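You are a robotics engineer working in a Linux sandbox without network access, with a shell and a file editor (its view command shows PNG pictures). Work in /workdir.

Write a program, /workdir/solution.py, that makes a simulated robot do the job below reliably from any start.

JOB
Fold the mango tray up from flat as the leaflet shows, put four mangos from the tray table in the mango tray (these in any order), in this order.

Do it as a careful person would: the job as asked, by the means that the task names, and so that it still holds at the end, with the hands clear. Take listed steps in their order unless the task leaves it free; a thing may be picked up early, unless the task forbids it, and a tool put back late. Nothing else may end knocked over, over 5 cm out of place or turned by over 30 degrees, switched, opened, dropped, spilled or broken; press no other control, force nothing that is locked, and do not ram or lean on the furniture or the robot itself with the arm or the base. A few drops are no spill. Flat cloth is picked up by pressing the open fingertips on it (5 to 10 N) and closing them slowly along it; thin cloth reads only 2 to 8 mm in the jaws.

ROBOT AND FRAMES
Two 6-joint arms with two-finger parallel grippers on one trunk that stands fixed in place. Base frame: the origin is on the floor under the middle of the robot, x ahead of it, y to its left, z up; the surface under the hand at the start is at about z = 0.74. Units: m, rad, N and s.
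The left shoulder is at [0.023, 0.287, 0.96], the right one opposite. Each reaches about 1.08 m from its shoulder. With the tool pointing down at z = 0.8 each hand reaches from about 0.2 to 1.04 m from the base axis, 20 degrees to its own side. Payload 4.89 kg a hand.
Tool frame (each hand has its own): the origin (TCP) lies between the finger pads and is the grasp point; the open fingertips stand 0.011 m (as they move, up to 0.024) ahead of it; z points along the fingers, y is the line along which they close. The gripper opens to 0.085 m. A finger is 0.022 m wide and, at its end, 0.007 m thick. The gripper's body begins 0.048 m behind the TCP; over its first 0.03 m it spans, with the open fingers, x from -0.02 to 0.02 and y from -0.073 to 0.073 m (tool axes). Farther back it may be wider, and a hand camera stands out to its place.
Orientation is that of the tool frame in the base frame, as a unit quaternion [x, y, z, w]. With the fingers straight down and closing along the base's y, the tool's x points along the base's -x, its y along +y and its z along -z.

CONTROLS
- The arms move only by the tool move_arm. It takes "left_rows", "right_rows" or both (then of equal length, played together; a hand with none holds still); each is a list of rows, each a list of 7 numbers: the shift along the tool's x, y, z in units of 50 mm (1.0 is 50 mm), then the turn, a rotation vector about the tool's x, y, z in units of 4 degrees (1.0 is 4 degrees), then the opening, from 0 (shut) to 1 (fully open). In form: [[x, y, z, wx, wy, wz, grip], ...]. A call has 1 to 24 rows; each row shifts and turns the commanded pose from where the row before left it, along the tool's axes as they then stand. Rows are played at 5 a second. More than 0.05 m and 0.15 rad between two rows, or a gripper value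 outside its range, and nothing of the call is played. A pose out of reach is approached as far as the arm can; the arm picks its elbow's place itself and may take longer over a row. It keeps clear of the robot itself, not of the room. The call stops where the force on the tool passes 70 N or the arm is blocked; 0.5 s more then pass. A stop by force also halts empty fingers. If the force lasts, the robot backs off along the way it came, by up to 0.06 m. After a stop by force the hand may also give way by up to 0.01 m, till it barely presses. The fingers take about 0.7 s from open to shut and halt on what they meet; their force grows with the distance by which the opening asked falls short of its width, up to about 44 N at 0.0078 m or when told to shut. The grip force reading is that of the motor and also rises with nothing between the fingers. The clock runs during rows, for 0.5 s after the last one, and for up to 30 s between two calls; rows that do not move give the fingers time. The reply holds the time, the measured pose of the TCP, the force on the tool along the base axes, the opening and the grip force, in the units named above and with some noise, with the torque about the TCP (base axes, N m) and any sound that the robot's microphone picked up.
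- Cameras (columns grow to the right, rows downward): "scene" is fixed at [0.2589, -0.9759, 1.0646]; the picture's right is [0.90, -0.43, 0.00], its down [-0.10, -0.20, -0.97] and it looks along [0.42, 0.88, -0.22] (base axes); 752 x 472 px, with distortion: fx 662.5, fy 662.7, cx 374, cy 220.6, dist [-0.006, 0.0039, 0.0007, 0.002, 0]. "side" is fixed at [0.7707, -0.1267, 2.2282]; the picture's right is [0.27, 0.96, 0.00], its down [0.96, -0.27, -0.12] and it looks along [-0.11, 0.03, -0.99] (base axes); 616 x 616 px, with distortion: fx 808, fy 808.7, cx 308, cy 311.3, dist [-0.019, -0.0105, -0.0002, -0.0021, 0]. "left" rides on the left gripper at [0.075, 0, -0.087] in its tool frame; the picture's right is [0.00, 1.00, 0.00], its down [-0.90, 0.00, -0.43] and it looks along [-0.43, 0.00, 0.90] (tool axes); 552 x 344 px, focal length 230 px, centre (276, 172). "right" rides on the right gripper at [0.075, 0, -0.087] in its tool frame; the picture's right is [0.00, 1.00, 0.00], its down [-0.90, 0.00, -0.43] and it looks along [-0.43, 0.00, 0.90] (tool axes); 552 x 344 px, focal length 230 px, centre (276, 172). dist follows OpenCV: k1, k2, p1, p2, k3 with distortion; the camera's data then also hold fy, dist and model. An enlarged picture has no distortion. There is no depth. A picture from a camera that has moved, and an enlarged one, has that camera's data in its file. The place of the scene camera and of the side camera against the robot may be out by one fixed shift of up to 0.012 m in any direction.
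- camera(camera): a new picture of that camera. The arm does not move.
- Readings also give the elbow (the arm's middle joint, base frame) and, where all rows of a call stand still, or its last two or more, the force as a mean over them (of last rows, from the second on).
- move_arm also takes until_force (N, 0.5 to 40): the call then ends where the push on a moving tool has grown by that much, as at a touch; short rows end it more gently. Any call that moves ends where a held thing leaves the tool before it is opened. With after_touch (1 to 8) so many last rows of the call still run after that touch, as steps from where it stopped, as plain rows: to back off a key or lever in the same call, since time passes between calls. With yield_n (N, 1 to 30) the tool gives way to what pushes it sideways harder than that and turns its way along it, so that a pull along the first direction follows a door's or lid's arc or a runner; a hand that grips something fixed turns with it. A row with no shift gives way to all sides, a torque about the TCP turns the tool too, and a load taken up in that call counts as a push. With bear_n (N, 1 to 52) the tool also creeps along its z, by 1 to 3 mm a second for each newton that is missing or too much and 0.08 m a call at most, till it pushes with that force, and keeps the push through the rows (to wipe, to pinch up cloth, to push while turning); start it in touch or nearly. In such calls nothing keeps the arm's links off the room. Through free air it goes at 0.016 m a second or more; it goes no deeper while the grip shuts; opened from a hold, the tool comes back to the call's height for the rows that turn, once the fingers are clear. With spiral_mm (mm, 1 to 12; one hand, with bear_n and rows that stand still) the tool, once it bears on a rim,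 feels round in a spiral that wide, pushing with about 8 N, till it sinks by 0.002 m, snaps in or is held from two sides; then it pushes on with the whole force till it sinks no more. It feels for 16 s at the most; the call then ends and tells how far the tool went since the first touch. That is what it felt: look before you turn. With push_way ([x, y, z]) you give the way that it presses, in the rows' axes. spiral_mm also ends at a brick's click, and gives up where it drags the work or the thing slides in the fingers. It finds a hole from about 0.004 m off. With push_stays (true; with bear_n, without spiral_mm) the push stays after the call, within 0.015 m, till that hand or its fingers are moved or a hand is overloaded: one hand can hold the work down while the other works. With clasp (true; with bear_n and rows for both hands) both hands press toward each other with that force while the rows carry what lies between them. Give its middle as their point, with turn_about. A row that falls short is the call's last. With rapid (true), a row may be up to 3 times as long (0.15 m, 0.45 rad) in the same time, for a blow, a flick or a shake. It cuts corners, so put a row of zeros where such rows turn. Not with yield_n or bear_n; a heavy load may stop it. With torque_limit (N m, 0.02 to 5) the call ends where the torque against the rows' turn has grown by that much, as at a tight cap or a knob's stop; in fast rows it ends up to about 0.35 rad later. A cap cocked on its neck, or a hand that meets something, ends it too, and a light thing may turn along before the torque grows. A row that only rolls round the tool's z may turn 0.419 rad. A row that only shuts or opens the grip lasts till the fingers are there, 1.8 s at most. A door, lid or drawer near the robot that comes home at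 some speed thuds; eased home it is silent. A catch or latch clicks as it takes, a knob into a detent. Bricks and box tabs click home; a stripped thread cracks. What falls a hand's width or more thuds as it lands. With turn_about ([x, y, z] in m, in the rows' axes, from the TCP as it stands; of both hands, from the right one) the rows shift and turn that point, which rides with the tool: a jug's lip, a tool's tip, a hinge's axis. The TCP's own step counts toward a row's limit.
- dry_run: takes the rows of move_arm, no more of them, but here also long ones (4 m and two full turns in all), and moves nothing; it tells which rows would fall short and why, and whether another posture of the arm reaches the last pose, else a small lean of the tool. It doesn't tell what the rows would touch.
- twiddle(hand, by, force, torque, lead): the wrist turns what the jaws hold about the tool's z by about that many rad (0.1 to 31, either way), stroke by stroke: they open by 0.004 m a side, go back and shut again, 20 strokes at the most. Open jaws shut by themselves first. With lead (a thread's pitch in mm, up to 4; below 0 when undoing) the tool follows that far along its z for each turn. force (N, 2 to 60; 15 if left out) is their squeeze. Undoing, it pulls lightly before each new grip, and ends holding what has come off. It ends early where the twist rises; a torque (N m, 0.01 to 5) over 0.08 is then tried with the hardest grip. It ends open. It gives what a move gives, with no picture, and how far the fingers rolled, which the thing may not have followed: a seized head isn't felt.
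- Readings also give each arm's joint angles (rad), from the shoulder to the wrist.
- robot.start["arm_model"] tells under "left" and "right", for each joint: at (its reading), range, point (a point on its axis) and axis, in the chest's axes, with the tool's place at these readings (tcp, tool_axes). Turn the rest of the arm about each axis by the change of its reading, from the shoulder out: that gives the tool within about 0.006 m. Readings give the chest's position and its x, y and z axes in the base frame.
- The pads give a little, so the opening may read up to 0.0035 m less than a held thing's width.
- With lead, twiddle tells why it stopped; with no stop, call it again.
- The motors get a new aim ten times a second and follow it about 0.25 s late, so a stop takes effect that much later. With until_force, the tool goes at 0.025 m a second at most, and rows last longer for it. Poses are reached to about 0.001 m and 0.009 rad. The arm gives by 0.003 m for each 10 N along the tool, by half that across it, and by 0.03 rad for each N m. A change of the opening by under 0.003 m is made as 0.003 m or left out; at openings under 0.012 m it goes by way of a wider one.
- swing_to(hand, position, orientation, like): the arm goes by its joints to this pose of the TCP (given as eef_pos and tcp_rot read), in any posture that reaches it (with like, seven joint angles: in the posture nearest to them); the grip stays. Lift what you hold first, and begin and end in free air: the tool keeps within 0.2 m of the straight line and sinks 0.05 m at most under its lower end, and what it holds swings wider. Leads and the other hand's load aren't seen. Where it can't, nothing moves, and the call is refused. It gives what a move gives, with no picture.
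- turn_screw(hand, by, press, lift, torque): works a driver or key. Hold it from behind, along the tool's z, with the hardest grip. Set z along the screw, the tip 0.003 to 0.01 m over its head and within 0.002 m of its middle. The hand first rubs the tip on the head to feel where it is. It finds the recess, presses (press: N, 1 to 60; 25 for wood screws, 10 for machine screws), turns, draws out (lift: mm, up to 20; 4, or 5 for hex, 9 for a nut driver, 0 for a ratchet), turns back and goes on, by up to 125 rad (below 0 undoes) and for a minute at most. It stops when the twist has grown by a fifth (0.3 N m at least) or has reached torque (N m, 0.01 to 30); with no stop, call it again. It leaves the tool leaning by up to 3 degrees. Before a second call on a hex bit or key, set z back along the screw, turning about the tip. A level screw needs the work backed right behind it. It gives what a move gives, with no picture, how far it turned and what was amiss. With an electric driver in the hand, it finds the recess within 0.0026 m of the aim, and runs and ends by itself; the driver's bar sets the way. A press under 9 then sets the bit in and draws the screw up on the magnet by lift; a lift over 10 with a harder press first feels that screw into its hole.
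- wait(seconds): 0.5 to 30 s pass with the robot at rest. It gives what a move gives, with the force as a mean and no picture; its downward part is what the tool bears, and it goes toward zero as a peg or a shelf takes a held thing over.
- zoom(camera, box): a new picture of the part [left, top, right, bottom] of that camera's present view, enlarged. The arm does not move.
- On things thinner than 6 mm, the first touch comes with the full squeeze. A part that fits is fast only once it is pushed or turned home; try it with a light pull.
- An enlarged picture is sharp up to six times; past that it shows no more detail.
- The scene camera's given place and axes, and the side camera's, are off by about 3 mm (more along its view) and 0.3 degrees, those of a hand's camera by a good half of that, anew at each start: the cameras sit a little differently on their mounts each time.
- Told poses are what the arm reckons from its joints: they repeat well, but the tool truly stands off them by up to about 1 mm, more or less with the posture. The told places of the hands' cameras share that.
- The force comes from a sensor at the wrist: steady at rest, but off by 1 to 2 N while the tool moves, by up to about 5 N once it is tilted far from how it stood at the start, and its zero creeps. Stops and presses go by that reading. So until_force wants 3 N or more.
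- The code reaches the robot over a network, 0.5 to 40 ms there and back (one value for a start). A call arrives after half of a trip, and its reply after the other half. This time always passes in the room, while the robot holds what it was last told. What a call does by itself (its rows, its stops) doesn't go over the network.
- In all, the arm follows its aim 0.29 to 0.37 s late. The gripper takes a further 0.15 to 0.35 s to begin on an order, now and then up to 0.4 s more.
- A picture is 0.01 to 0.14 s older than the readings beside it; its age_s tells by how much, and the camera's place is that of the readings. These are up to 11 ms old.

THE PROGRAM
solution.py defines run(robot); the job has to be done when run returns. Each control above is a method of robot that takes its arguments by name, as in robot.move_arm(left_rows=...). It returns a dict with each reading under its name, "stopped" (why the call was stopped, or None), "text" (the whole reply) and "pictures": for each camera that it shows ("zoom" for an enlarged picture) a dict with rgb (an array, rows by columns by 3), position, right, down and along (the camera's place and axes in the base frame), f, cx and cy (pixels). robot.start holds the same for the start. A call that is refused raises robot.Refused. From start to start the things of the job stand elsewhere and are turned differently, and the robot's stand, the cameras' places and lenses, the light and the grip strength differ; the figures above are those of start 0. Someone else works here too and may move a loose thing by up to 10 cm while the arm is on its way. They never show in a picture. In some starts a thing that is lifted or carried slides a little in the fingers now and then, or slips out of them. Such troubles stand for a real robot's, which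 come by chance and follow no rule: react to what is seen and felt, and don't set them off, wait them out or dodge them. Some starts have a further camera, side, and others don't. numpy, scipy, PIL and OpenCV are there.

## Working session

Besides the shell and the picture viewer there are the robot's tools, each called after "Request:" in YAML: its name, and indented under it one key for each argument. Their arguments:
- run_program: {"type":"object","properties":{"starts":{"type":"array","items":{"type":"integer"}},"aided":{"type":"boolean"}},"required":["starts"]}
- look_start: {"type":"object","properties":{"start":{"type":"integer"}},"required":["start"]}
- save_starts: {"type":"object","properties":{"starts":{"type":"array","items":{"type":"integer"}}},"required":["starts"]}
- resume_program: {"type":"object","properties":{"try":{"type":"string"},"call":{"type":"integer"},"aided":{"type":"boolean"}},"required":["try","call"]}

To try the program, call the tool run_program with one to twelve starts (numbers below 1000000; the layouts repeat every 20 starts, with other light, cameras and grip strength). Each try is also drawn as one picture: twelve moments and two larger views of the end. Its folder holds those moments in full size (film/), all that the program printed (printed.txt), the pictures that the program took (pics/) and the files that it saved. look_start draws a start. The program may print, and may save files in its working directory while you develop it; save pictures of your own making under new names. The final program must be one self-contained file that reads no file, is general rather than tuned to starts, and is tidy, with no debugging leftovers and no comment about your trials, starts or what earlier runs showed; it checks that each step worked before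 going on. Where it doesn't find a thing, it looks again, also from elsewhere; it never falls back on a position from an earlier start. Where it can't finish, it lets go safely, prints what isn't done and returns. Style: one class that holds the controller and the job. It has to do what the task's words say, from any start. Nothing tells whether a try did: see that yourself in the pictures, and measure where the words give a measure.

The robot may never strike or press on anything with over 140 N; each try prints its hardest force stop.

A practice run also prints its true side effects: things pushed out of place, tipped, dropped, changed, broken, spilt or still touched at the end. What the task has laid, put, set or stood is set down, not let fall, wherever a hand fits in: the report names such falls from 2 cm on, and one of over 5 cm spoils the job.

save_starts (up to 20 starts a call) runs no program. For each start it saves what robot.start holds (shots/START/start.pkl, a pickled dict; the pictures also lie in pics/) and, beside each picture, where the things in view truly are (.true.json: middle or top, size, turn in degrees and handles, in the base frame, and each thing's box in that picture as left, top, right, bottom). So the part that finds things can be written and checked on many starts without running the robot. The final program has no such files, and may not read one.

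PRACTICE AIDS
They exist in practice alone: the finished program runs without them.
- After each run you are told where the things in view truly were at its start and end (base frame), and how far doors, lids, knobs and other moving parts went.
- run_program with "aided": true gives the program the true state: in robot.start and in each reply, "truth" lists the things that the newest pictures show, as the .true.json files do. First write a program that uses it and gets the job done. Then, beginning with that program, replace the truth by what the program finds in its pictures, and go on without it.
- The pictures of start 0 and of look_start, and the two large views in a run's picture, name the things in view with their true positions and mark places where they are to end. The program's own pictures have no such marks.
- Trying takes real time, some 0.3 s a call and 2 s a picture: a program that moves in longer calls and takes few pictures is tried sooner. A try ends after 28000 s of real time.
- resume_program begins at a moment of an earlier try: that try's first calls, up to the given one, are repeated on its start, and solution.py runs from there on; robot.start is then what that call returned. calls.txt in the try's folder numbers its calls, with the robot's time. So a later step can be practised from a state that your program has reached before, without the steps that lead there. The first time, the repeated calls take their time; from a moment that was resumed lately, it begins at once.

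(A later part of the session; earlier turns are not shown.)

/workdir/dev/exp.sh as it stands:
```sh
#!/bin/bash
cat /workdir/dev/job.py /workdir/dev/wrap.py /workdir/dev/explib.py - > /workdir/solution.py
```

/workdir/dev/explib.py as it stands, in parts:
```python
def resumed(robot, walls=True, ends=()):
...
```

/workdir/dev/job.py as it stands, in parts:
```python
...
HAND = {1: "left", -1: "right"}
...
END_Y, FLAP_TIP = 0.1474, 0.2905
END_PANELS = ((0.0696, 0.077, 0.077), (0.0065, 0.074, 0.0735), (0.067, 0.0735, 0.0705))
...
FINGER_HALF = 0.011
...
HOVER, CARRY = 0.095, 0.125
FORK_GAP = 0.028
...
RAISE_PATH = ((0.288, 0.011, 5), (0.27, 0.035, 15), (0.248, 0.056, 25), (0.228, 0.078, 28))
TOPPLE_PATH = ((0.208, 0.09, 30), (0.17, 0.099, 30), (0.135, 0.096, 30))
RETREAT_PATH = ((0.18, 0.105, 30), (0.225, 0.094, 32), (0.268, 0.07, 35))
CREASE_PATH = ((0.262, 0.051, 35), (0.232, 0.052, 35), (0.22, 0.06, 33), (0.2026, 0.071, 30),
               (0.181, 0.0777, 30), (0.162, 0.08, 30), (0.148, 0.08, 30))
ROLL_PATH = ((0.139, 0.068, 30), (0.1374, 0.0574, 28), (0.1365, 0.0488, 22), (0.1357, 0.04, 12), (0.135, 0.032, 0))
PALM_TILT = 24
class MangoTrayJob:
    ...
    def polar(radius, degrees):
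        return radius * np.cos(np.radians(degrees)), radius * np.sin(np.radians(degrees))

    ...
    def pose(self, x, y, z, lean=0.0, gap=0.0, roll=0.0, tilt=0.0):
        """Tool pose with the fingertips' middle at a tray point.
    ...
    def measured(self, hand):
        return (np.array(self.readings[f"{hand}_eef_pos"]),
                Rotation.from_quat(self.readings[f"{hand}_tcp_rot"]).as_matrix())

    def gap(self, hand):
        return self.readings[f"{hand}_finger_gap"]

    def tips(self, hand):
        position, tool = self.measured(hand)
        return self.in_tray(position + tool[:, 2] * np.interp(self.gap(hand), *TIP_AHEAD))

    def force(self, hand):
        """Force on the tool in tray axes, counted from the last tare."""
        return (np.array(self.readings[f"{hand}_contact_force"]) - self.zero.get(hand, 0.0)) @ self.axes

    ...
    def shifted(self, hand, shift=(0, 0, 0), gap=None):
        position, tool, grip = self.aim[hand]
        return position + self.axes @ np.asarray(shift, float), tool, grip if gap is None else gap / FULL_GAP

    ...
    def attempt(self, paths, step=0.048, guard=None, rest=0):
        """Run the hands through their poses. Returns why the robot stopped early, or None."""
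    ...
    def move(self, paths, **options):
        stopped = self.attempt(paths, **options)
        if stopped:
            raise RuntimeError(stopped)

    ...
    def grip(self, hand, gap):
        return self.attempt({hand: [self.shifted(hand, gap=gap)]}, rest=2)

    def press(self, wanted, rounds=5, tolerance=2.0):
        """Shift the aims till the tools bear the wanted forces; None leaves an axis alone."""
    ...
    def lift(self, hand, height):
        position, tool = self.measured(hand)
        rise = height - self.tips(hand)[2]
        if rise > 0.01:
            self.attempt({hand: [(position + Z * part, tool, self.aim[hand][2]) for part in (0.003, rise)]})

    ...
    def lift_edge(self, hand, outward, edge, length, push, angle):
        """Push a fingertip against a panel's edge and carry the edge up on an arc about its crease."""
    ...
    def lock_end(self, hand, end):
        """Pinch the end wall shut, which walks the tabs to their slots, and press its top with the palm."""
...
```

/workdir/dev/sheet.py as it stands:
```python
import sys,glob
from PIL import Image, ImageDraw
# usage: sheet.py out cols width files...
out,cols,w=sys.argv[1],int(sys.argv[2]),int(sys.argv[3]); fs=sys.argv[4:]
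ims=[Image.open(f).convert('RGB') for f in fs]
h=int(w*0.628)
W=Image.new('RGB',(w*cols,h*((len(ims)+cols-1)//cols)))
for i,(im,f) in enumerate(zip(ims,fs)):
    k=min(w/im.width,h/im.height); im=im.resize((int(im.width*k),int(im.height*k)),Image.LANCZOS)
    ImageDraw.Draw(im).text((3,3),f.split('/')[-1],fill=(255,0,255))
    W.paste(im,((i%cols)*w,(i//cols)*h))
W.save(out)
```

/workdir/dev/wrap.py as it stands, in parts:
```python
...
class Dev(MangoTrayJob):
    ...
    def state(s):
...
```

```bash
cd /workdir; ls runs/029_start0 runs/029_start0/pics runs/029_start0/film | head -80; ls shots/0 shots/0/pics; cat shots/0/pics/*scene.true.json | head -80
```

```text
runs/029_start0:
calls.txt
film
film.png
log.txt
pics
printed.txt
solution.py

runs/029_start0/film:
00_0s.png
01_17s.png
02_34s.png
03_52s.png
04_69s.png
05_89s.png
06_104s.png
07_127s.png
08_152s.png
09_181s.png
10_205s.png
11_224s.png

runs/029_start0/pics:
000_left.json
000_left.png
000_right.json
000_right.png
000_scene.json
000_scene.png
000_side.json
000_side.png
002_left.json
002_left.png
003_right.json
003_right.png
006_left.json
006_left.png
007_right.json
007_right.png
031_left.json
031_left.png
032_right.json
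032_right.png
035_left.json
035_left.png
036_right.json
036_right.png
058_left.json
058_left.png
059_right.json
059_right.png
061_left.json
061_left.png
062_right.json
062_right.png
081_left.json
081_left.png
082_right.json
082_right.png
084_left.json
084_left.png
085_right.json
085_right.png
110_left.json
110_left.png
111_right.json
111_right.png
113_left.json
113_left.png
114_right.json
114_right.png
131_scene.json
131_scene.png
135_left.json
135_left.png
136_right.json
136_right.png
138_left.json
138_left.png
shots/0:
pics
start.pkl

shots/0/pics:
000_left.json
000_left.png
000_left.true.json
000_right.json
000_right.png
000_right.true.json
000_scene.json
000_scene.png
000_scene.true.json
000_side.json
000_side.png
000_side.true.json
{"time_s": 0.0, "things": [{"name": "mango tray", "centre": [0.588, -0.069, 0.741], "size": [0.296, 0.153, 0.003], "yaw": -82.0, "tilt": 0, "foot_top_z": [0.74, 0.743], "box": [231, 252, 416, 324]}, {"name": "mango", "centre": [0.523, -0.443, 0.765], "size": [0.114, 0.059, 0.054], "yaw": -27.0, "tilt": 7, "foot_top_z": [0.732, 0.798], "box": [331, 346, 456, 407]}, {"name": "mango tray inside", "top": [0.592, -0.069, 0.743], "size": [0.252, 0.126], "yaw": -82.0}, {"name": "mango", "centre": [0.756, -0.453, 0.765], "size": [0.114, 0.059, 0.054], "yaw": -27.0, "tilt": 7, "foot_top_z": [0.732, 0.798], "box": [532, 313, 641, 365]}, {"name": "mango", "centre": [0.686, 0.275, 0.765], "size": [0.114, 0.059, 0.054], "yaw": 43.0, "tilt": 7, "foot_top_z": [0.732, 0.798], "box": [283, 199, 322, 233]}, {"name": "mango", "centre": [0.528, 0.361, 0.765], "size": [0.114, 0.059, 0.054], "yaw": -14.0, "tilt": 7, "foot_top_z": [0.732, 0.798], "box": [185, 201, 244, 229]}, {"name": "mango tray left outer wall", "centre": [0.563, 0.112, 0.741], "moves": "turns",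 "axis": [0.99, 0.14, 0.0], "pivot": [0.568, 0.077, 0.741], "now": 0.0, "shut_open": [90.0, 0.0], "box": [215, 244, 313, 268]}, {"name": "mango tray left wall top", "centre": [0.557, 0.149, 0.741], "moves": "turns", "axis": [0.99, 0.14, 0.0], "pivot": [0.558, 0.146, 0.741], "now": 0.0, "shut_open": [90.0, 0.0], "box": [216, 244, 293, 257]}, {"name": "mango tray left back ear", "centre": [0.672, 0.124, 0.741], "handles": [[0.664, 0.153, 0.741]], "moves": "turns", "axis": [0.99, 0.14, 0.0], "pivot": [0.679, 0.09, 0.741], "now": 0.0, "shut_open": [90.0, 0.0], "box": [298, 239, 347, 252]}, {"name": "mango tray left inner wall", "centre": [0.552, 0.186, 0.741], "handles": [[0.548, 0.212, 0.742]], "moves": "turns", "axis": [0.99, 0.14, 0.0], "pivot": [0.557, 0.152, 0.741], "now": 0.0, "shut_open": [90.0, 0.0], "box": [204, 236, 293, 257]}, {"name": "mango tray right inner wall", "centre": [0.625, -0.325, 0.741], "handles": [[0.628, -0.351, 0.742]], "moves": "turns", "axis": [-0.99, -0.14, 0.0], "pivot": [0.62, -0.291, 0.741], "now": 0.0, "shut_open": [90.0, 0.0], "box": [354, 317, 484, 353]}, {"name": "mango tray right wall top", "centre": [0.619, -0.288, 0.741], "moves": "turns", "axis": [-0.99, -0.14, 0.0], "pivot": [0.619, -0.285, 0.741], "now": 0.0, "shut_open": [90.0, 0.0], "box": [351, 316, 450, 344]}, {"name": "mango tray right outer wall", "centre": [0.614, -0.251, 0.741], "moves": "turns", "axis": [-0.99, -0.14, 0.0], "pivot": [0.609, -0.216, 0.741], "now": 0.0, "shut_open": [90.0, 0.0], "box": [320, 300, 449, 343]}, {"name": "mango tray left front ear", "centre": [0.454, 0.093, 0.741], "handles": [[0.454, 0.123, 0.741]], "moves": "turns", "axis": [0.99, 0.14, 0.0], "pivot": [0.457, 0.058, 0.741], "now": 0.0, "shut_open": [90.0, 0.0], "box": [185, 257, 230, 274]}, {"name":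 "mango tray right back ear", "centre": [0.722, -0.232, 0.741], "handles": [[0.722, -0.262, 0.741]], "moves": "turns", "axis": [-0.99, -0.14, 0.0], "pivot": [0.719, -0.197, 0.741], "now": 0.0, "shut_open": [90.0, 0.0], "box": [417, 291, 478, 316]}, {"name": "mango tray right front ear", "centre": [0.505, -0.263, 0.741], "handles": [[0.513, -0.292, 0.741]], "moves": "turns", "axis": [-0.99, -0.14, 0.0], "pivot": [0.498, -0.229, 0.741], "now": 0.0, "shut_open": [90.0, 0.0], "box": [271, 322, 345, 353]}]}
```

```bash
cd /workdir; ls runs/029_start13/pics | grep scene; ls runs/029_start13/film; python3 -c "
from PIL import Image
import glob
fs=sorted(glob.glob('runs/029_start13/pics/*scene.png'))[1:]+sorted(glob.glob('runs/029_start13/film/*.png'))[-4:-2]
ims=[Image.open(f).convert('RGB') for f in fs]
print([(f,i.size) for f,i in zip(fs,ims)])
W=760
ims=[i.resize((W,int(i.size[1]*W/i.size[0]))) for i in ims]
H=max(i.size[1] for i in ims)
s=Image.new('RGB',(2*W,H*((len(ims)+1)//2)))
for k,i in enumerate(ims): s.paste(i,(k%2*W,k//2*H))
s.save('pics/s.png')
"
```

```text
000_scene.json
000_scene.png
168_scene.json
168_scene.png
171_scene.json
171_scene.png
00_0s.png
01_17s.png
02_49s.png
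03_66s.png
04_84s.png
05_108s.png
06_141s.png
07_171s.png
08_209s.png
09_249s.png
10_315s.png
11_331s.png
[('runs/029_start13/pics/168_scene.png', (752, 472)), ('runs/029_start13/pics/171_scene.png', (752, 472)), ('runs/029_start13/film/08_209s.png', (640, 400)), ('runs/029_start13/film/09_249s.png', (640, 400))]
```

View /workdir/pics/s.png

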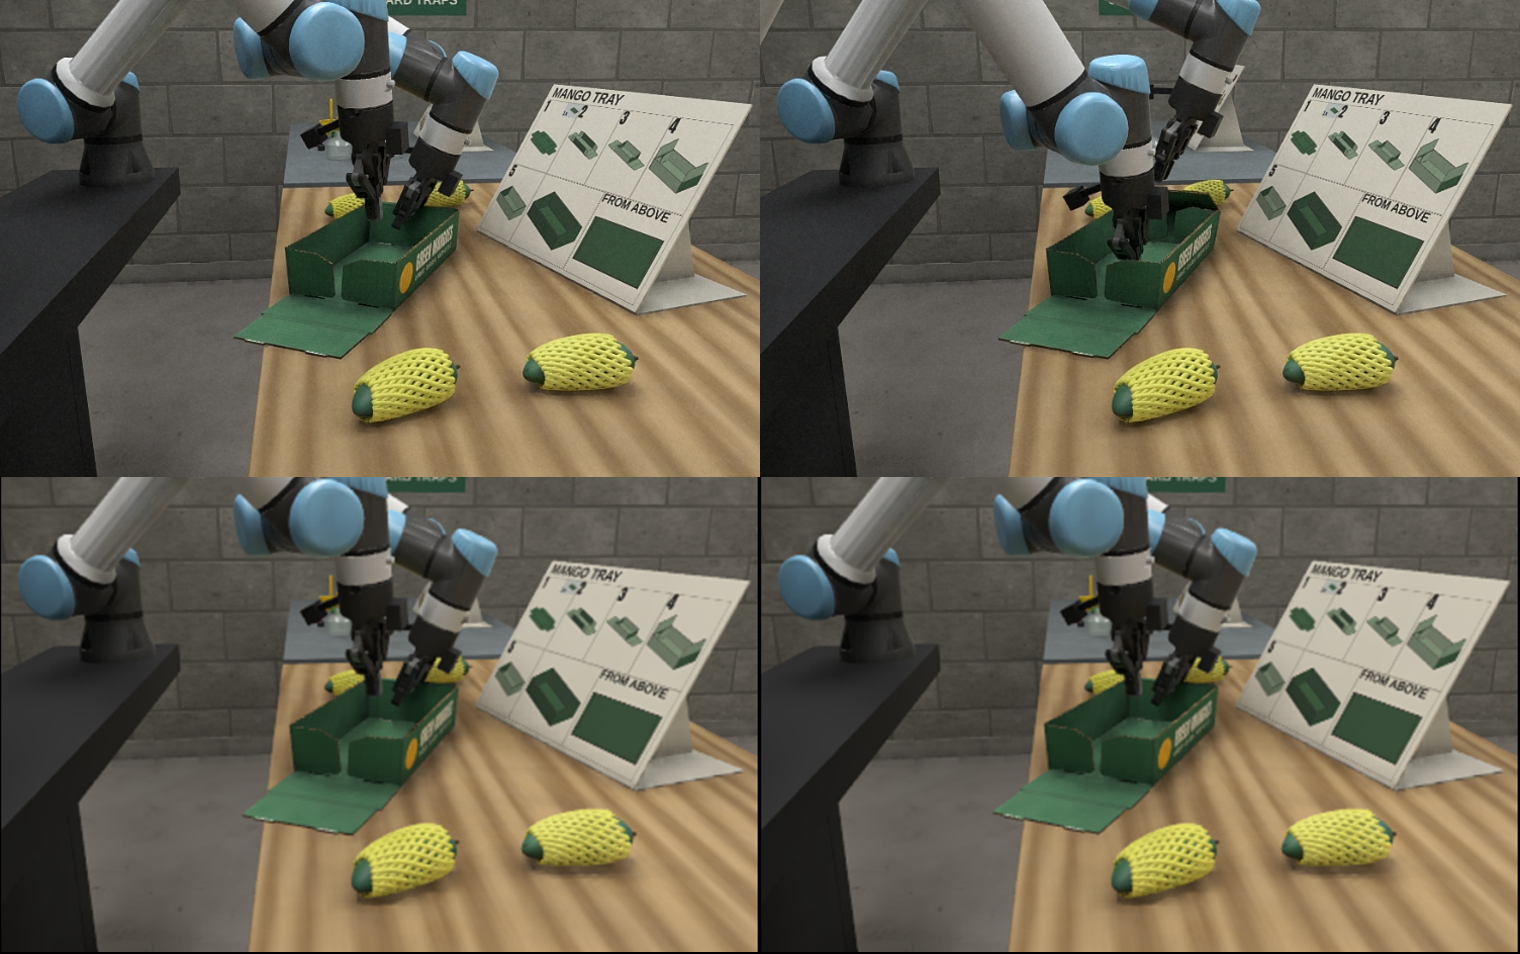

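```bash
cd /workdir; sed -n 92,106p runs/029_start13/calls.txt | cut -c1-150; cat dev/last.sh; grep -h 'g[0-9.]*/' runs/028_start16/log.txt | tail -25 | cut -c1-170
dev/exp.sh <<'EOF'
def run(robot):
    j = resumed(robot); end = 1; w = 'left'
    j.origin = np.array([0.5722, -0.0529, 0.74]); j.yaw = -26.2; j.origin = j.origin + j.axes @ Y * 0.001
    def fork(path, gap=FORK_GAP):
        return [j.pose(0, end * y, z, end * lean, gap) for y, z, lean in path]
    def show(tag):
        j.robot.camera(camera='left')
        st = ' '.join(x for x in j.state().split() if x.split('=')[0] in ('low', 'lwt', 'liw', 'lbe', 'lfe'))
        print(tag, st, np.round(j.tips(w) * 1000), np.round(j.force(w)), f"g{j.gap(w)*1000:.1f}/{j.readings['left_gripper_force']}")
    j.lift_edge(w, Y * end, FLAP_TIP, END_PANELS[2][0] + 0.002, 15, 64)
    j.move({w: fork(((0.303, 0.085, 0), (0.303, 0.008, 0)), 0.0)})
    j.move({w: fork(RAISE_PATH, 0.0) + fork(TOPPLE_PATH)}, step=0.012)
    show('topple')
    j.move({w: fork(RETREAT_PATH)})
    j.move({w: fork(CREASE_PATH)}, step=0.012)
    show('crease')
    for p in fork(ROLL_PATH) + [j.pose(-0.025, end * y, z, gap=gap, tilt=PALM_TILT) for y, z, gap in ((0.135, 0.026, FORK_GAP), (0.133, 0.014, 0.032))]:
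        print(j.attempt({w: [p]}, step=0.008)); show('roll')
    j.grip(w, 0); show('squeeze')
EOF
```

```text
92 160.6 s move_arm
93 162.0 s move_arm
94 162.8 s move_arm
95 163.6 s move_arm
96 165.0 s move_arm
97 165.8 s move_arm
98 170.9 s move_arm
99 174.1 s move_arm
100 178.7 s move_arm
101 180.1 s move_arm
102 183.7 s move_arm
103 187.3 s move_arm
104 188.7 s move_arm
105 194.7 s move_arm
106 195.9 s move_arm
#!/bin/bash
# build a sheet of the last run's pictures
d=$(ls -d /workdir/runs/* | sort | tail -1); echo $d
python3 /workdir/dev/sheet.py /workdir/pics/s.png ${1:-3} ${2:-500} $(ls $d/pics/*.png | grep -v /000_)
  #36 t224 move_ n2 L[  1 137  63] F[ 0  2 13] g30.4/4 r[  0 -44   1] F[-6 -4 35] g0.0/15 
  #38 t225 move_ n2 L[  1 136  50] F[0 1 5] g28.8/2 r[  0 -44   1] F[-6 -3 34] g0.0/15 
  #40 t226 move_ n2 L[  1 136  42] F[1 2 4] g29.1/2 r[  0 -44   1] F[-5 -3 35] g0.0/15 
  #42 t227 move_ n2 L[  1 135  33] F[1 2 3] g29.1/3 r[  0 -44   1] F[-5 -3 35] g0.0/16 
  #44 t229 move_ n3 L[-23 135  27] F[1 2 2] g29.1/2 r[  0 -44   2] F[-1  0  2] g0.0/14 STOP stopped in row 3 (left hand): the held thing left the tool; the commanded pose
  #46 t230 move_ n2 L[-23 135  18] F[ 1  3 10] g30.1/5 r[  0 -44   2] F[ 0 -1  2] g0.0/14 
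  #48 t232 move_ n3 l[-24 135  17] F[2 3 9] g30.1/4 R[  0 -44  94] F[0 0 0] g0.0/14 
  #50 t234 move_ n3 L[-24 135  17] F[1 3 8] g26.7/23 r[  0 -44  94] F[1 0 0] g0.0/14 
  #52 t235 move_ n2 L[-24 135  17] F[1 3 8] g26.7/22 r[  0 -44  94] F[ 0  0 -1] g0.0/14 
  #54 t237 move_ n3 L[-25 135  17] F[ 0  0 -1] g27.9/0 r[  0 -44  94] F[ 0  0 -1] g0.0/14 
  #56 t239 move_ n3 L[-25 135  17] F[ 0  0 -1] g9.3/25 r[  0 -44  94] F[ 0  1 -1] g0.0/14 
  #58 t240 move_ n2 L[-25 135  17] F[0 0 0] g9.3/25 r[  0 -44  94] F[0 0 0] g0.0/14 
  #60 t242 move_ n3 L[-25 135  17] F[ 0  0 -1] g13.3/0 r[  0 -44  94] F[ 0  0 -1] g0.0/14 
  #62 t243 move_ n1 L[-24 135  12] F[-1  2  7] g13.3/0 r[  0 -44  94] F[ 0  1 -1] g0.0/14 
  #64 t244 move_ n1 L[-23 135  11] F[-4  3 15] g13.3/0 r[  0 -44  94] F[ 0  0 -1] g0.0/14 
  #66 t245 move_ n1 L[-22 135  11] F[-5  3 24] g13.3/0 r[  0 -44  94] F[ 1  0 -1] g0.0/14 
  #68 t246 move_ n1 L[-22 134  10] F[-8  3 34] g13.3/0 r[  0 -44  94] F[0 1 0] g0.0/14 
  #70 t248 move_ n3 L[-21 135  10] F[-7  5 31] g10.9/25 r[  0 -44  94] F[0 0 0] g0.0/14 
  #72 t249 move_ n2 L[-21 135  10] F[-7  6 33] g10.5/25 r[  0 -44  94] F[0 0 0] g0.0/14 
  #74 t251 move_ n3 L[-21 134   8] F[-6  1 27] g13.3/0 r[  0 -44  94] F[1 0 0] g0.0/14  heard: click, click
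  #76 t252 move_ n1 L[-20 133   8] F[-7  2 38] g13.3/0 r[  0 -44  94] F[0 0 0] g0.0/15 
  #78 t253 move_ n3 L[-25 146  14] F[ 0  0 -1] g28.5/0 r[  0 -33  94] F[0 0 0] g0.0/14 
  #80 t255 move_ n4 L[-25 146 150] F[ 0  0 -1] g28.5/0 r[  0 -33  94] F[0 0 0] g0.0/14 
  #81 t256 move_ n3 l[-25 146 150] F[ 0  0 -2] g28.5/0 R[  1 -34 149] F[ 0  0 -1] g0.0/14 
  #82 t258 move_ n6 L[-23 203 296] F[0 0 0] g0.0/18 R[ -57 -196  296] F[0 0 0] g0.0/14 
```

Request:
resume_program:
  try: "029_start13"
  call: 95
  aided: true

```text
start 13: the program ran to its end; ended at 200 s after 27 calls; force stops 0; side effects: shop tray is still touched; shop tray left side is still touched; shop tray left inner is still touched; picture: runs/030_start13/film.png
truly, at the start (base frame, m): mango tray middle [0.572, -0.054, 0.741], turned -116.0 degrees; mango middle [0.54, -0.45, 0.765], turned 22.0 degrees; mango tray inside top [0.576, -0.056, 0.743], turned -116.0 degrees; mango middle [0.548, 0.259, 0.765], turned -4.0 degrees; mango middle [0.724, -0.425, 0.765], turned -5.0 degrees; mango middle [0.748, 0.352, 0.765], turned 3.0 degrees; mango tray left inner wall middle [0.686, 0.178, 0.741], turned to 0.0 degrees (shut 90.0, open 0.0); mango tray left wall top middle [0.669, 0.145, 0.741], turned to 0.0 degrees (shut 90.0, open 0.0); mango tray left outer wall middle [0.653, 0.11, 0.741], turned to 0.0 degrees (shut 90.0, open 0.0); mango tray left front ear middle [0.553, 0.156, 0.741], turned to 0.0 degrees (shut 90.0, open 0.0); mango tray left back ear middle [0.75, 0.06, 0.741], turned to 0.0 degrees (shut 90.0, open 0.0); mango tray right back ear middle [0.592, -0.264, 0.741], turned to 0.0 degrees (shut 90.0, open 0.0); mango tray right wall top middle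 [0.476, -0.253, 0.741], turned to 0.0 degrees (shut 90.0, open 0.0); mango tray right outer wall middle [0.492, -0.218, 0.741], turned to 0.0 degrees (shut 90.0, open 0.0); mango tray right inner wall middle [0.459, -0.286, 0.741], turned to 0.0 degrees (shut 90.0, open 0.0); mango tray front wall middle [0.473, -0.005, 0.741], turned to 0.0 degrees (shut 90.0, open 0.0)
truly, at the end (base frame, m): mango tray middle [0.574, -0.053, 0.741], turned -116.0 degrees; mango middle [0.54, -0.45, 0.765], turned 22.0 degrees; mango tray inside top [0.577, -0.055, 0.743], turned -116.0 degrees; mango middle [0.548, 0.259, 0.765], turned -4.0 degrees; mango middle [0.724, -0.425, 0.765], turned -5.0 degrees; mango middle [0.748, 0.352, 0.765], turned 3.0 degrees; mango tray left wall top middle [0.636, 0.076, 0.812], turned to 63.4 degrees (shut 90.0, open 0.0); mango tray left outer wall middle [0.638, 0.08, 0.776], turned to 91.3 degrees (shut 90.0, open 0.0); mango tray left inner wall middle [0.621, 0.044, 0.802], turned to 44.3 degrees (shut 90.0, open 0.0); mango tray left front ear middle [0.592, 0.089, 0.777], turned to 105.3 degrees (shut 90.0, open 0.0); mango tray left back ear middle [0.674, 0.05, 0.778], turned to 103.9 degrees (shut 90.0, open 0.0); mango tray front wall middle [0.502, -0.019, 0.776], turned to 85.3 degrees (shut 90.0, open 0.0); mango tray back wall middle [0.645, -0.088, 0.776], turned to 84.8 degrees (shut 90.0, open 0.0); mango tray right front ear middle [0.47, -0.166, 0.777], turned to 86.5 degrees (shut 90.0, open 0.0); mango tray right back ear middle [0.55, -0.205, 0.778], turned to 85.9 degrees (shut 90.0, open 0.0); mango tray right outer wall middle [0.494, -0.218, 0.742], turned to 0.2 degrees (shut 90.0, open 0.0)
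truly, parts that move: mango tray left inner wall turns from 90 (shut) to 0 (open) degrees: 0 at the start, 0 to 62.8 on the way, 44.3 at the end; mango tray left wall top turns from 90 (shut) to 0 (open) degrees: 0 at the start, -0.4 to 63.4 on the way, 63.4 at the end; mango tray left outer wall turns from 90 (shut) to 0 (open) degrees: 0 at the start, 0 to 92.3 on the way, 91.3 at the end; mango tray left front ear turns from 90 (shut) to 0 (open) degrees: 0 at the start, -78.9 to 108.8 on the way, 105.3 at the end; mango tray left back ear turns from 90 (shut) to 0 (open) degrees: 0 at the start, -78.2 to 107.3 on the way, 103.9 at the end; mango tray right back ear turns from 90 (shut) to 0 (open) degrees: 0 at the start, -78.2 to 86.1 on the way, 85.9 at the end; mango tray right wall top turns from 90 (shut) to 0 (open) degrees: 0 at the start, 0 to 0.2 on the way, 0.1 at the end; mango tray right outer wall turns from 90 (shut) to 0 (open) degrees: 0 at the start, 0 to 0.2 on the way, 0.2 at the end
topple lbe=90 lfe=90 liw=43 low=89 lwt=8 [ -0. 135.  94.] [-0.  1.  2.] g28.1/0.3
crease lbe=99 lfe=101 liw=34 low=91 lwt=8 [  0. 149.  79.] [0. 3. 2.] g28.7/0.1
None
roll lbe=104 lfe=106 liw=53 low=92 lwt=31 [  0. 140.  71.] [-3.  2. 12.] g30.0/2.8
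None
roll lbe=105 lfe=106 liw=42 low=92 lwt=58 [  0. 138.  66.] [-6.  0. 25.] g31.7/8.1
None
roll lbe=97 lfe=98 liw=43 low=87 lwt=61 [  1. 138.  64.] [-10.   3.  39.] g37.6/25.0
None
roll lbe=96 lfe=96 liw=36 low=91 lwt=49 [  1. 138.  46.] [ 0.  3. 16.] g37.0/7.1
None
roll lbe=107 lfe=109 liw=51 low=92 lwt=50 [  2. 139.  41.] [-3. 10. 22.] g35.3/10.3
None
roll lbe=105 lfe=107 liw=63 low=92 lwt=44 [-14. 138.  42.] [15.  8. 33.] g38.3/9.7
None
roll lbe=106 lfe=107 liw=57 low=92 lwt=49 [-14. 137.  41.] [ 8. 14. 61.] g39.6/10.5
squeeze lbe=104 lfe=105 liw=44 low=91 lwt=63 [-14. 137.  39.] [ 8. 13. 57.] g39.6/10.0
```

```bash
cd /workdir; dev/last.sh 3 552
```

```text
/workdir/runs/030_start13
```

View /workdir/pics/s.png

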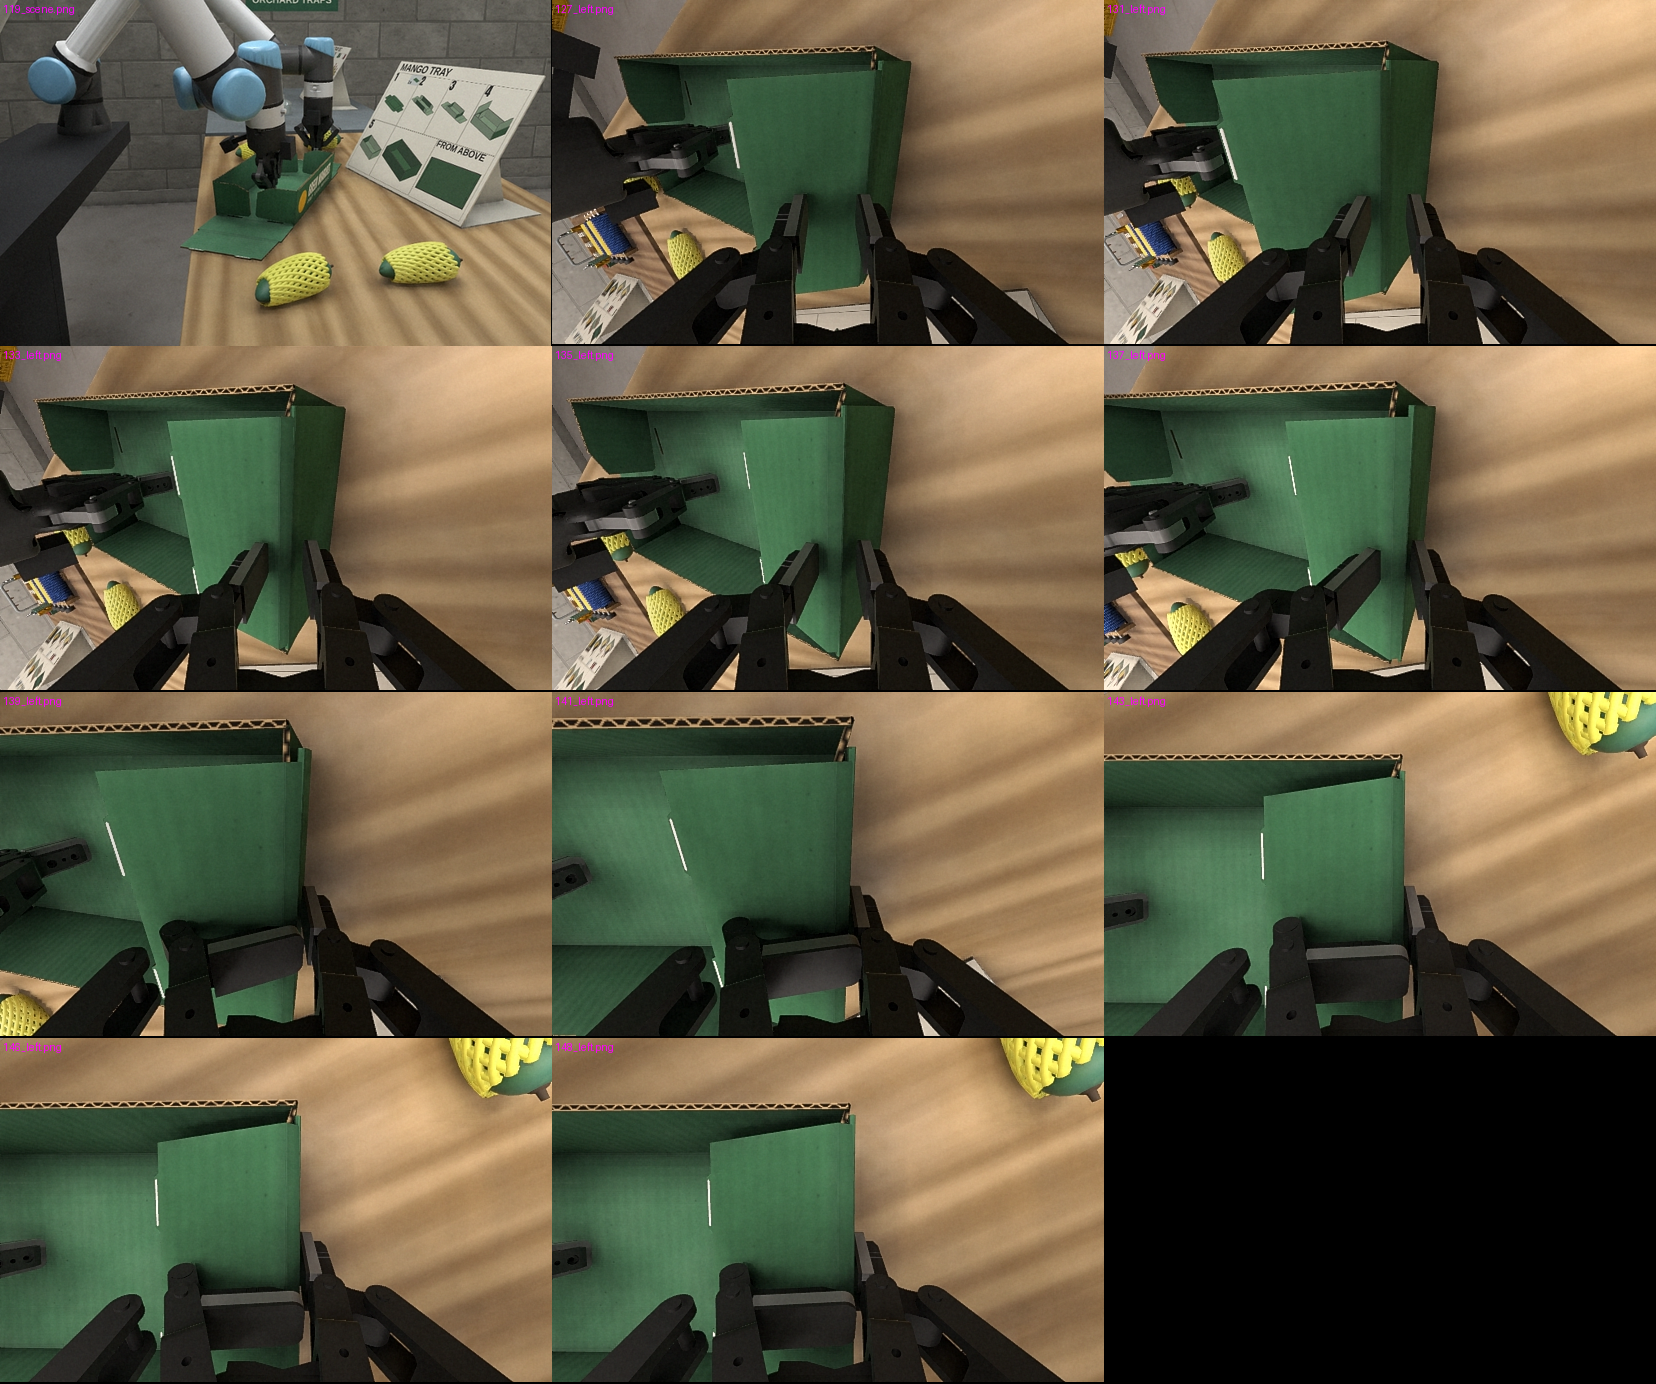

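```bash
cd /workdir
cat > dev/e1.py <<'EOF'
def run(robot):
    j = resumed(robot); end = 1; w = 'left'
    j.origin = np.array([0.5722, -0.0529, 0.74]); j.yaw = -26.2; j.origin = j.origin + j.axes @ Y * 0.001
    def fork(path):
        out = []
        for y, z, lean, gap in path:
            dy, dz = j.polar(gap / 2, -lean)
            out.append(j.pose(0, end * (y + dy) / 1000, (z + dz) / 1000, end * lean, gap / 1000))
        return out
    def show(tag):
        j.robot.camera(camera='left')
        st = ' '.join(x for x in j.state().split() if x.split('=')[0] in ('low', 'lwt', 'liw', 'lbe', 'lfe'))
        print(tag, st, np.round(j.tips(w) * 1000), np.round(j.force(w)), f"g{j.gap(w)*1000:.1f}/{j.readings['left_gripper_force']}", j.clicks[1])
    j.lift_edge(w, Y * end, FLAP_TIP, END_PANELS[2][0] + 0.002, 15, 44)
    j.move({w: fork(((312, 70, 0, 0), (305, 30, 30, 0), (302, 8, 35, 0)))}); show('down')
    arc = [(147.4 + 128 * np.cos(np.radians(t)), 128 * np.sin(np.radians(t)), 35, 0) for t in (4, 20, 35)]
    arc += [(147.4 + R * np.cos(np.radians(t)), R * np.sin(np.radians(t)), 35, 0) for R, t in ((124, 50), (120, 65), (116, 80), (112, 92))]
    for k, p in enumerate(arc):
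        j.move({w: fork([p])}, step=0.012)
        if k % 2 == 0: show(f'arc{k}')
    for p in ((124, 105, 30, 30), (105, 92.5, 30, 60), (100.4, 76.8, 20, 56), (101.3, 60.3, 10, 50), (106.2, 44, 0, 44), (115.7, 29.4, 0, 34.5)):
        print(j.attempt({w: fork([p])}, step=0.006) or '', end=''); show(f'roll{p}')
    for y, z, gap in ((0.1345, 0.024, 0.031), (0.134, 0.016, 0.032)):
        print(j.attempt({w: [j.pose(-0.025, end * y, z, gap=gap, tilt=PALM_TILT)]}, step=0.006) or '', end=''); show('tilt')
    j.lift('right', HOVER)
    try: j.lock_end(w, end)
    finally: show('lock')
EOF
dev/exp.sh < dev/e1.py
```

```text
(no output)
```

Request:
resume_program:
  try: "029_start13"
  call: 95
  aided: true

```text
start 13: the program crashed; ended at 176 s after 8 calls; force stops 1, the hardest at 70 N; side effects: shop tray is still touched; picture: runs/031_start13/film.png
truly, at the start (base frame, m): mango tray middle [0.572, -0.054, 0.741], turned -116.0 degrees; mango middle [0.54, -0.45, 0.765], turned 22.0 degrees; mango tray inside top [0.576, -0.056, 0.743], turned -116.0 degrees; mango middle [0.548, 0.259, 0.765], turned -4.0 degrees; mango middle [0.724, -0.425, 0.765], turned -5.0 degrees; mango middle [0.748, 0.352, 0.765], turned 3.0 degrees; mango tray left inner wall middle [0.686, 0.178, 0.741], turned to 0.0 degrees (shut 90.0, open 0.0); mango tray left wall top middle [0.669, 0.145, 0.741], turned to 0.0 degrees (shut 90.0, open 0.0); mango tray left outer wall middle [0.653, 0.11, 0.741], turned to 0.0 degrees (shut 90.0, open 0.0); mango tray left front ear middle [0.553, 0.156, 0.741], turned to 0.0 degrees (shut 90.0, open 0.0); mango tray left back ear middle [0.75, 0.06, 0.741], turned to 0.0 degrees (shut 90.0, open 0.0); mango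 tray right back ear middle [0.592, -0.264, 0.741], turned to 0.0 degrees (shut 90.0, open 0.0); mango tray right wall top middle [0.476, -0.253, 0.741], turned to 0.0 degrees (shut 90.0, open 0.0); mango tray right outer wall middle [0.492, -0.218, 0.741], turned to 0.0 degrees (shut 90.0, open 0.0); mango tray right inner wall middle [0.459, -0.286, 0.741], turned to 0.0 degrees (shut 90.0, open 0.0); mango tray front wall middle [0.473, -0.005, 0.741], turned to 0.0 degrees (shut 90.0, open 0.0)
truly, at the end (base frame, m): mango tray middle [0.572, -0.059, 0.741], turned -116.0 degrees; mango middle [0.54, -0.45, 0.765], turned 22.0 degrees; mango tray inside top [0.576, -0.06, 0.743], turned -116.0 degrees; mango middle [0.548, 0.259, 0.765], turned -4.0 degrees; mango middle [0.724, -0.425, 0.765], turned -5.0 degrees; mango middle [0.748, 0.352, 0.765], turned 3.0 degrees; mango tray left inner wall middle [0.685, 0.173, 0.748], turned to 10.5 degrees (shut 90.0, open 0.0); mango tray left wall top middle [0.668, 0.14, 0.741], turned to 0.0 degrees (shut 90.0, open 0.0); mango tray front wall middle [0.501, -0.024, 0.776], turned to 85.6 degrees (shut 90.0, open 0.0); mango tray back wall middle [0.644, -0.094, 0.776], turned to 84.0 degrees (shut 90.0, open 0.0); mango tray right front ear middle [0.468, -0.172, 0.777], turned to 86.2 degrees (shut 90.0, open 0.0); mango tray right back ear middle [0.548, -0.211, 0.778], turned to 85.7 degrees (shut 90.0, open 0.0); mango tray left outer wall middle [0.652, 0.106, 0.741], turned to 0.0 degrees (shut 90.0, open 0.0); mango tray right outer wall middle [0.492, -0.223, 0.742], turned to 0.2 degrees (shut 90.0, open 0.0); mango tray left front ear middle [0.597, 0.095, 0.777], turned to 83.7 degrees (shut 90.0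, open 0.0); mango tray left back ear middle [0.678, 0.055, 0.778], turned to 84.1 degrees (shut 90.0, open 0.0)
truly, parts that move: mango tray left inner wall turns from 90 (shut) to 0 (open) degrees: 0 at the start, 0 to 10.5 on the way, 10.5 at the end; mango tray left wall top turns from 90 (shut) to 0 (open) degrees: 0 at the start, -0.7 to 0 on the way, 0 at the end; mango tray left outer wall turns from 90 (shut) to 0 (open) degrees: 0 at the start, 0 to 0.1 on the way, 0 at the end; mango tray left front ear turns from 90 (shut) to 0 (open) degrees: 0 at the start, 0 to 83.8 on the way, 83.7 at the end; mango tray left back ear turns from 90 (shut) to 0 (open) degrees: 0 at the start, 0 to 84.2 on the way, 84.1 at the end; mango tray right back ear turns from 90 (shut) to 0 (open) degrees: 0 at the start, 0 to 86 on the way, 85.7 at the end; mango tray right wall top turns from 90 (shut) to 0 (open) degrees: 0 at the start, 0 to 0.1 on the way, 0.1 at the end; mango tray right outer wall turns from 90 (shut) to 0 (open) degrees: 0 at the start, 0 to 0.2 on the way, 0.2 at the end
down lfe=84 liw=9 low=0 lwt=-1 [  1. 302.   6.] [-1.  1.  1.] g0.0/25.3 0
Traceback (most recent call last):
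  File "solution.py", line 947, in run
    j.move({w: fork([p])}, step=0.012)
    ~~~~~~^^^^^^^^^^^^^^^^^^^^^^^^^^^^
  File "solution.py", line 164, in move
    raise RuntimeError(stopped)
RuntimeError: stopped in row 3 (right hand): the force on the tool passed its limit at 70 N (the readings are from after the stop); the commanded pose is now the measured one
```

```bash
cd /workdir; cat runs/031_start13/log.txt | cut -c1-200; head -8 runs/030_start13/log.txt | cut -c1-200; dev/last.sh 2 552
```

```text
lift_edge #1 t0 left [0. 1. 0.] 0.2905 0.069 15 44
  #2 t165 move_ n3 L[  0 302   0] F[-1  9  4] g0.0/23 r[  1 -46   3] F[-5 -4 37] g0.0/22 
  #3 t166 move_ n1 L[  0 302   0] F[-1 13  1] g0.0/23 r[  1 -46   3] F[-6 -5 37] g0.0/22 
  #4 t166 move_ n1 L[  0 302   0] F[ 1 14  3] g0.0/23 r[  1 -46   3] F[-5 -5 37] g0.0/23 
  #5 t170 move_ n13 L[  0 300  64] F[-1 -1  0] g0.0/25 r[  2 -46   3] F[-5 -4 37] g0.0/23 
  #6 t174 move_ n16 L[  1 302   6] F[-1  1  1] g0.0/25 r[  2 -46   3] F[-3 -4 36] g0.0/23 
  #8 t176 move_ n3 L[  1 288  10] F[0 0 1] g0.0/25 r[  2 -49   4] F[-1 -2  6] g0.0/26 STOP stopped in row 3 (right hand): the force on the tool passed its limit at 70 N (the reading
lift_edge #1 t0 left [0. 1. 0.] 0.2905 0.069 15 64
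  #2 t165 move_ n3 L[  0 302   0] F[-1  9  4] g0.0/23 r[  1 -46   3] F[-5 -4 37] g0.0/22 
  #3 t166 move_ n1 L[  0 302   0] F[-1 13  1] g0.0/23 r[  1 -46   3] F[-6 -5 37] g0.0/22 
  #4 t166 move_ n1 L[  0 302   0] F[ 1 14  3] g0.0/23 r[  1 -46   3] F[-5 -5 37] g0.0/23 
  #5 t172 move_ n18 L[  1 273  83] F[0 0 0] g0.0/25 r[  2 -46   3] F[-5 -5 38] g0.0/23 
  #6 t175 move_ n13 L[  1 303   6] F[0 0 1] g0.0/25 r[  2 -46   3] F[-5 -4 37] g0.0/23 
  #7 t179 move_ n20 L[  0 135  94] F[0 1 2] g28.1/0 r[  2 -46   3] F[-3 -3 36] g0.0/22 
  #9 t181 move_ n4 L[  0 268  68] F[0 0 0] g28.1/0 r[  2 -46   3] F[-3 -4 37] g0.0/23 
/workdir/runs/031_start13
```

View /workdir/pics/s.png

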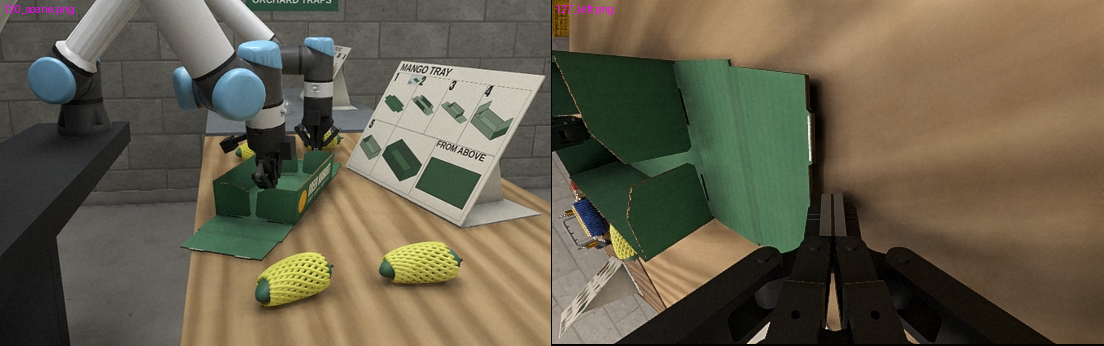

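```bash
cd /workdir; cat >> dev/explib.py <<'EOF'
def tools(j, end=1):
    w = HAND[end]; e = w[0]
    def fork(path):
        out = []
        for y, z, lean, gap in path:
            dy, dz = j.polar(gap / 2, -lean)
            out.append(j.pose(0, end * (y + dy) / 1000, (z + dz) / 1000, end * lean, gap / 1000))
        return out
    def show(tag, cam=w):
        j.robot.camera(camera=cam)
        st = ' '.join(x for x in j.state().split() if x.split('=')[0] in (e + 'ow', e + 'wt', e + 'iw', e + 'be', e + 'fe'))
        print(tag, st, np.round(j.tips(w) * 1000), np.round(j.force(w)), f"g{j.gap(w)*1000:.1f}/{j.readings[w + '_gripper_force']}", j.clicks[end])
    return w, fork, show
EOF
dev/exp.sh <<'EOF'
def run(robot):
    j = resumed(robot); end = 1
    j.origin = np.array([0.5722, -0.0529, 0.74]); j.yaw = -26.2; j.origin = j.origin + j.axes @ Y * 0.001
    w, fork, show = tools(j)
    hand, outward, edge, length, push = w, Y, FLAP_TIP, 0.069, 15
    self = j
    start = self.tips(hand) @ outward
    self.move({hand: [self.shifted(hand, outward * (edge + FINGER_HALF - 0.003 - start))]}, step=0.003)
    self.press({hand: (None, 15, 2.5)})
    radius = length - (self.measured(hand)[0] - self.aim[hand][0]) @ self.axes @ outward
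    print(radius)
    arc = {a: self.shifted(hand, outward * (self.polar(radius, a)[0] - radius) + Z * self.polar(radius, a)[1]) for a in range(4, 65, 4)}
    for a in range(8, 57, 8):
        self.move({hand: [arc[a - 4], arc[a]]}); show(a)
    self.move({hand: [self.shifted(hand, Y * 0.004 + Z * 0.005), self.shifted(hand, Y * 0.014 + Z * 0.02)]}); show('rel')
    j.robot.wait(seconds=2); show('rel')
EOF
```

```text
(no output)
```

Request:
resume_program:
  try: "029_start13"
  call: 95
  aided: true

```text
start 13: the program ran to its end; ended at 178 s after 22 calls; force stops 0; side effects: shop tray is still touched; picture: runs/032_start13/film.png
truly, at the start (base frame, m): mango tray middle [0.572, -0.054, 0.741], turned -116.0 degrees; mango middle [0.54, -0.45, 0.765], turned 22.0 degrees; mango tray inside top [0.576, -0.056, 0.743], turned -116.0 degrees; mango middle [0.548, 0.259, 0.765], turned -4.0 degrees; mango middle [0.724, -0.425, 0.765], turned -5.0 degrees; mango middle [0.748, 0.352, 0.765], turned 3.0 degrees; mango tray left inner wall middle [0.686, 0.178, 0.741], turned to 0.0 degrees (shut 90.0, open 0.0); mango tray left wall top middle [0.669, 0.145, 0.741], turned to 0.0 degrees (shut 90.0, open 0.0); mango tray left outer wall middle [0.653, 0.11, 0.741], turned to 0.0 degrees (shut 90.0, open 0.0); mango tray left front ear middle [0.553, 0.156, 0.741], turned to 0.0 degrees (shut 90.0, open 0.0); mango tray left back ear middle [0.75, 0.06, 0.741], turned to 0.0 degrees (shut 90.0, open 0.0); mango tray right back ear middle [0.592, -0.264, 0.741], turned to 0.0 degrees (shut 90.0, open 0.0); mango tray right wall top middle [0.476, -0.253, 0.741], turned to 0.0 degrees (shut 90.0, open 0.0); mango tray right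 outer wall middle [0.492, -0.218, 0.741], turned to 0.0 degrees (shut 90.0, open 0.0); mango tray right inner wall middle [0.459, -0.286, 0.741], turned to 0.0 degrees (shut 90.0, open 0.0); mango tray front wall middle [0.473, -0.005, 0.741], turned to 0.0 degrees (shut 90.0, open 0.0)
truly, at the end (base frame, m): mango tray middle [0.574, -0.053, 0.741], turned -116.0 degrees; mango middle [0.54, -0.45, 0.765], turned 22.0 degrees; mango tray inside top [0.578, -0.055, 0.743], turned -116.0 degrees; mango middle [0.548, 0.259, 0.765], turned -4.0 degrees; mango middle [0.724, -0.425, 0.765], turned -5.0 degrees; mango middle [0.748, 0.352, 0.765], turned 3.0 degrees; mango tray left inner wall middle [0.686, 0.177, 0.753], turned to 20.3 degrees (shut 90.0, open 0.0); mango tray front wall middle [0.503, -0.019, 0.776], turned to 85.6 degrees (shut 90.0, open 0.0); mango tray back wall middle [0.646, -0.088, 0.776], turned to 84.1 degrees (shut 90.0, open 0.0); mango tray right front ear middle [0.47, -0.166, 0.777], turned to 86.5 degrees (shut 90.0, open 0.0); mango tray right back ear middle [0.55, -0.205, 0.778], turned to 86.0 degrees (shut 90.0, open 0.0); mango tray left wall top middle [0.671, 0.145, 0.742], turned to -0.3 degrees (shut 90.0, open 0.0); mango tray right outer wall middle [0.494, -0.218, 0.742], turned to 0.2 degrees (shut 90.0, open 0.0); mango tray left outer wall middle [0.654, 0.111, 0.742], turned to 0.1 degrees (shut 90.0, open 0.0); mango tray left front ear middle [0.599, 0.1, 0.777], turned to 83.8 degrees (shut 90.0, open 0.0); mango tray left back ear middle [0.68, 0.06, 0.778], turned to 84.2 degrees (shut 90.0, open 0.0)
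truly, parts that move: mango tray left inner wall turns from 90 (shut) to 0 (open) degrees: 0 at the start, 0 to 49.2 on the way, 20.3 at the end; mango tray left wall top turns from 90 (shut) to 0 (open) degrees: 0 at the start, -0.3 to 13.7 on the way, -0.3 at the end; mango tray left outer wall turns from 90 (shut) to 0 (open) degrees: 0 at the start, -0.1 to 1.8 on the way, 0.1 at the end; mango tray left front ear turns from 90 (shut) to 0 (open) degrees: 0 at the start, 0 to 83.8 on the way, 83.8 at the end; mango tray left back ear turns from 90 (shut) to 0 (open) degrees: 0 at the start, 0 to 84.2 on the way, 84.2 at the end; mango tray right back ear turns from 90 (shut) to 0 (open) degrees: 0 at the start, 0 to 86 on the way, 86 at the end; mango tray right wall top turns from 90 (shut) to 0 (open) degrees: 0 at the start, 0 to 0 on the way, 0 at the end; mango tray right outer wall turns from 90 (shut) to 0 (open) degrees: 0 at the start, 0 to 0.2 on the way, 0.2 at the end
0.06378286982778684
8 lbe=84 lfe=84 liw=2 low=2 lwt=2 [ -0. 301.   8.] [ 1. 15.  1.] g0.0/22.9 0
16 lbe=84 lfe=84 liw=7 low=-0 lwt=7 [ -1. 299.  17.] [-0. 15.  2.] g0.0/22.9 0
24 lbe=84 lfe=84 liw=12 low=-0 lwt=11 [ -1. 297.  27.] [-1. 15.  4.] g0.0/23.3 0
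32 lbe=84 lfe=84 liw=17 low=-0 lwt=14 [ -0. 293.  36.] [-2. 15.  6.] g0.0/22.9 0
40 lbe=84 lfe=84 liw=25 low=-0 lwt=14 [ -0. 287.  44.] [-0. 15.  8.] g0.0/23.3 0
48 lbe=84 lfe=84 liw=38 low=-0 lwt=11 [ -0. 280.  52.] [-1. 13. 10.] g0.0/22.7 0
56 lbe=84 lfe=84 liw=49 low=-0 lwt=8 [ -0. 272.  58.] [-1. 11. 13.] g0.0/22.7 0
rel lbe=84 lfe=84 liw=20 low=0 lwt=-0 [ -0. 281.  71.] [-1. -0. -0.] g0.0/24.7 0
rel lbe=84 lfe=84 liw=20 low=0 lwt=-0 [ -0. 281.  71.] [-1. -0. -0.] g0.0/24.7 0
```

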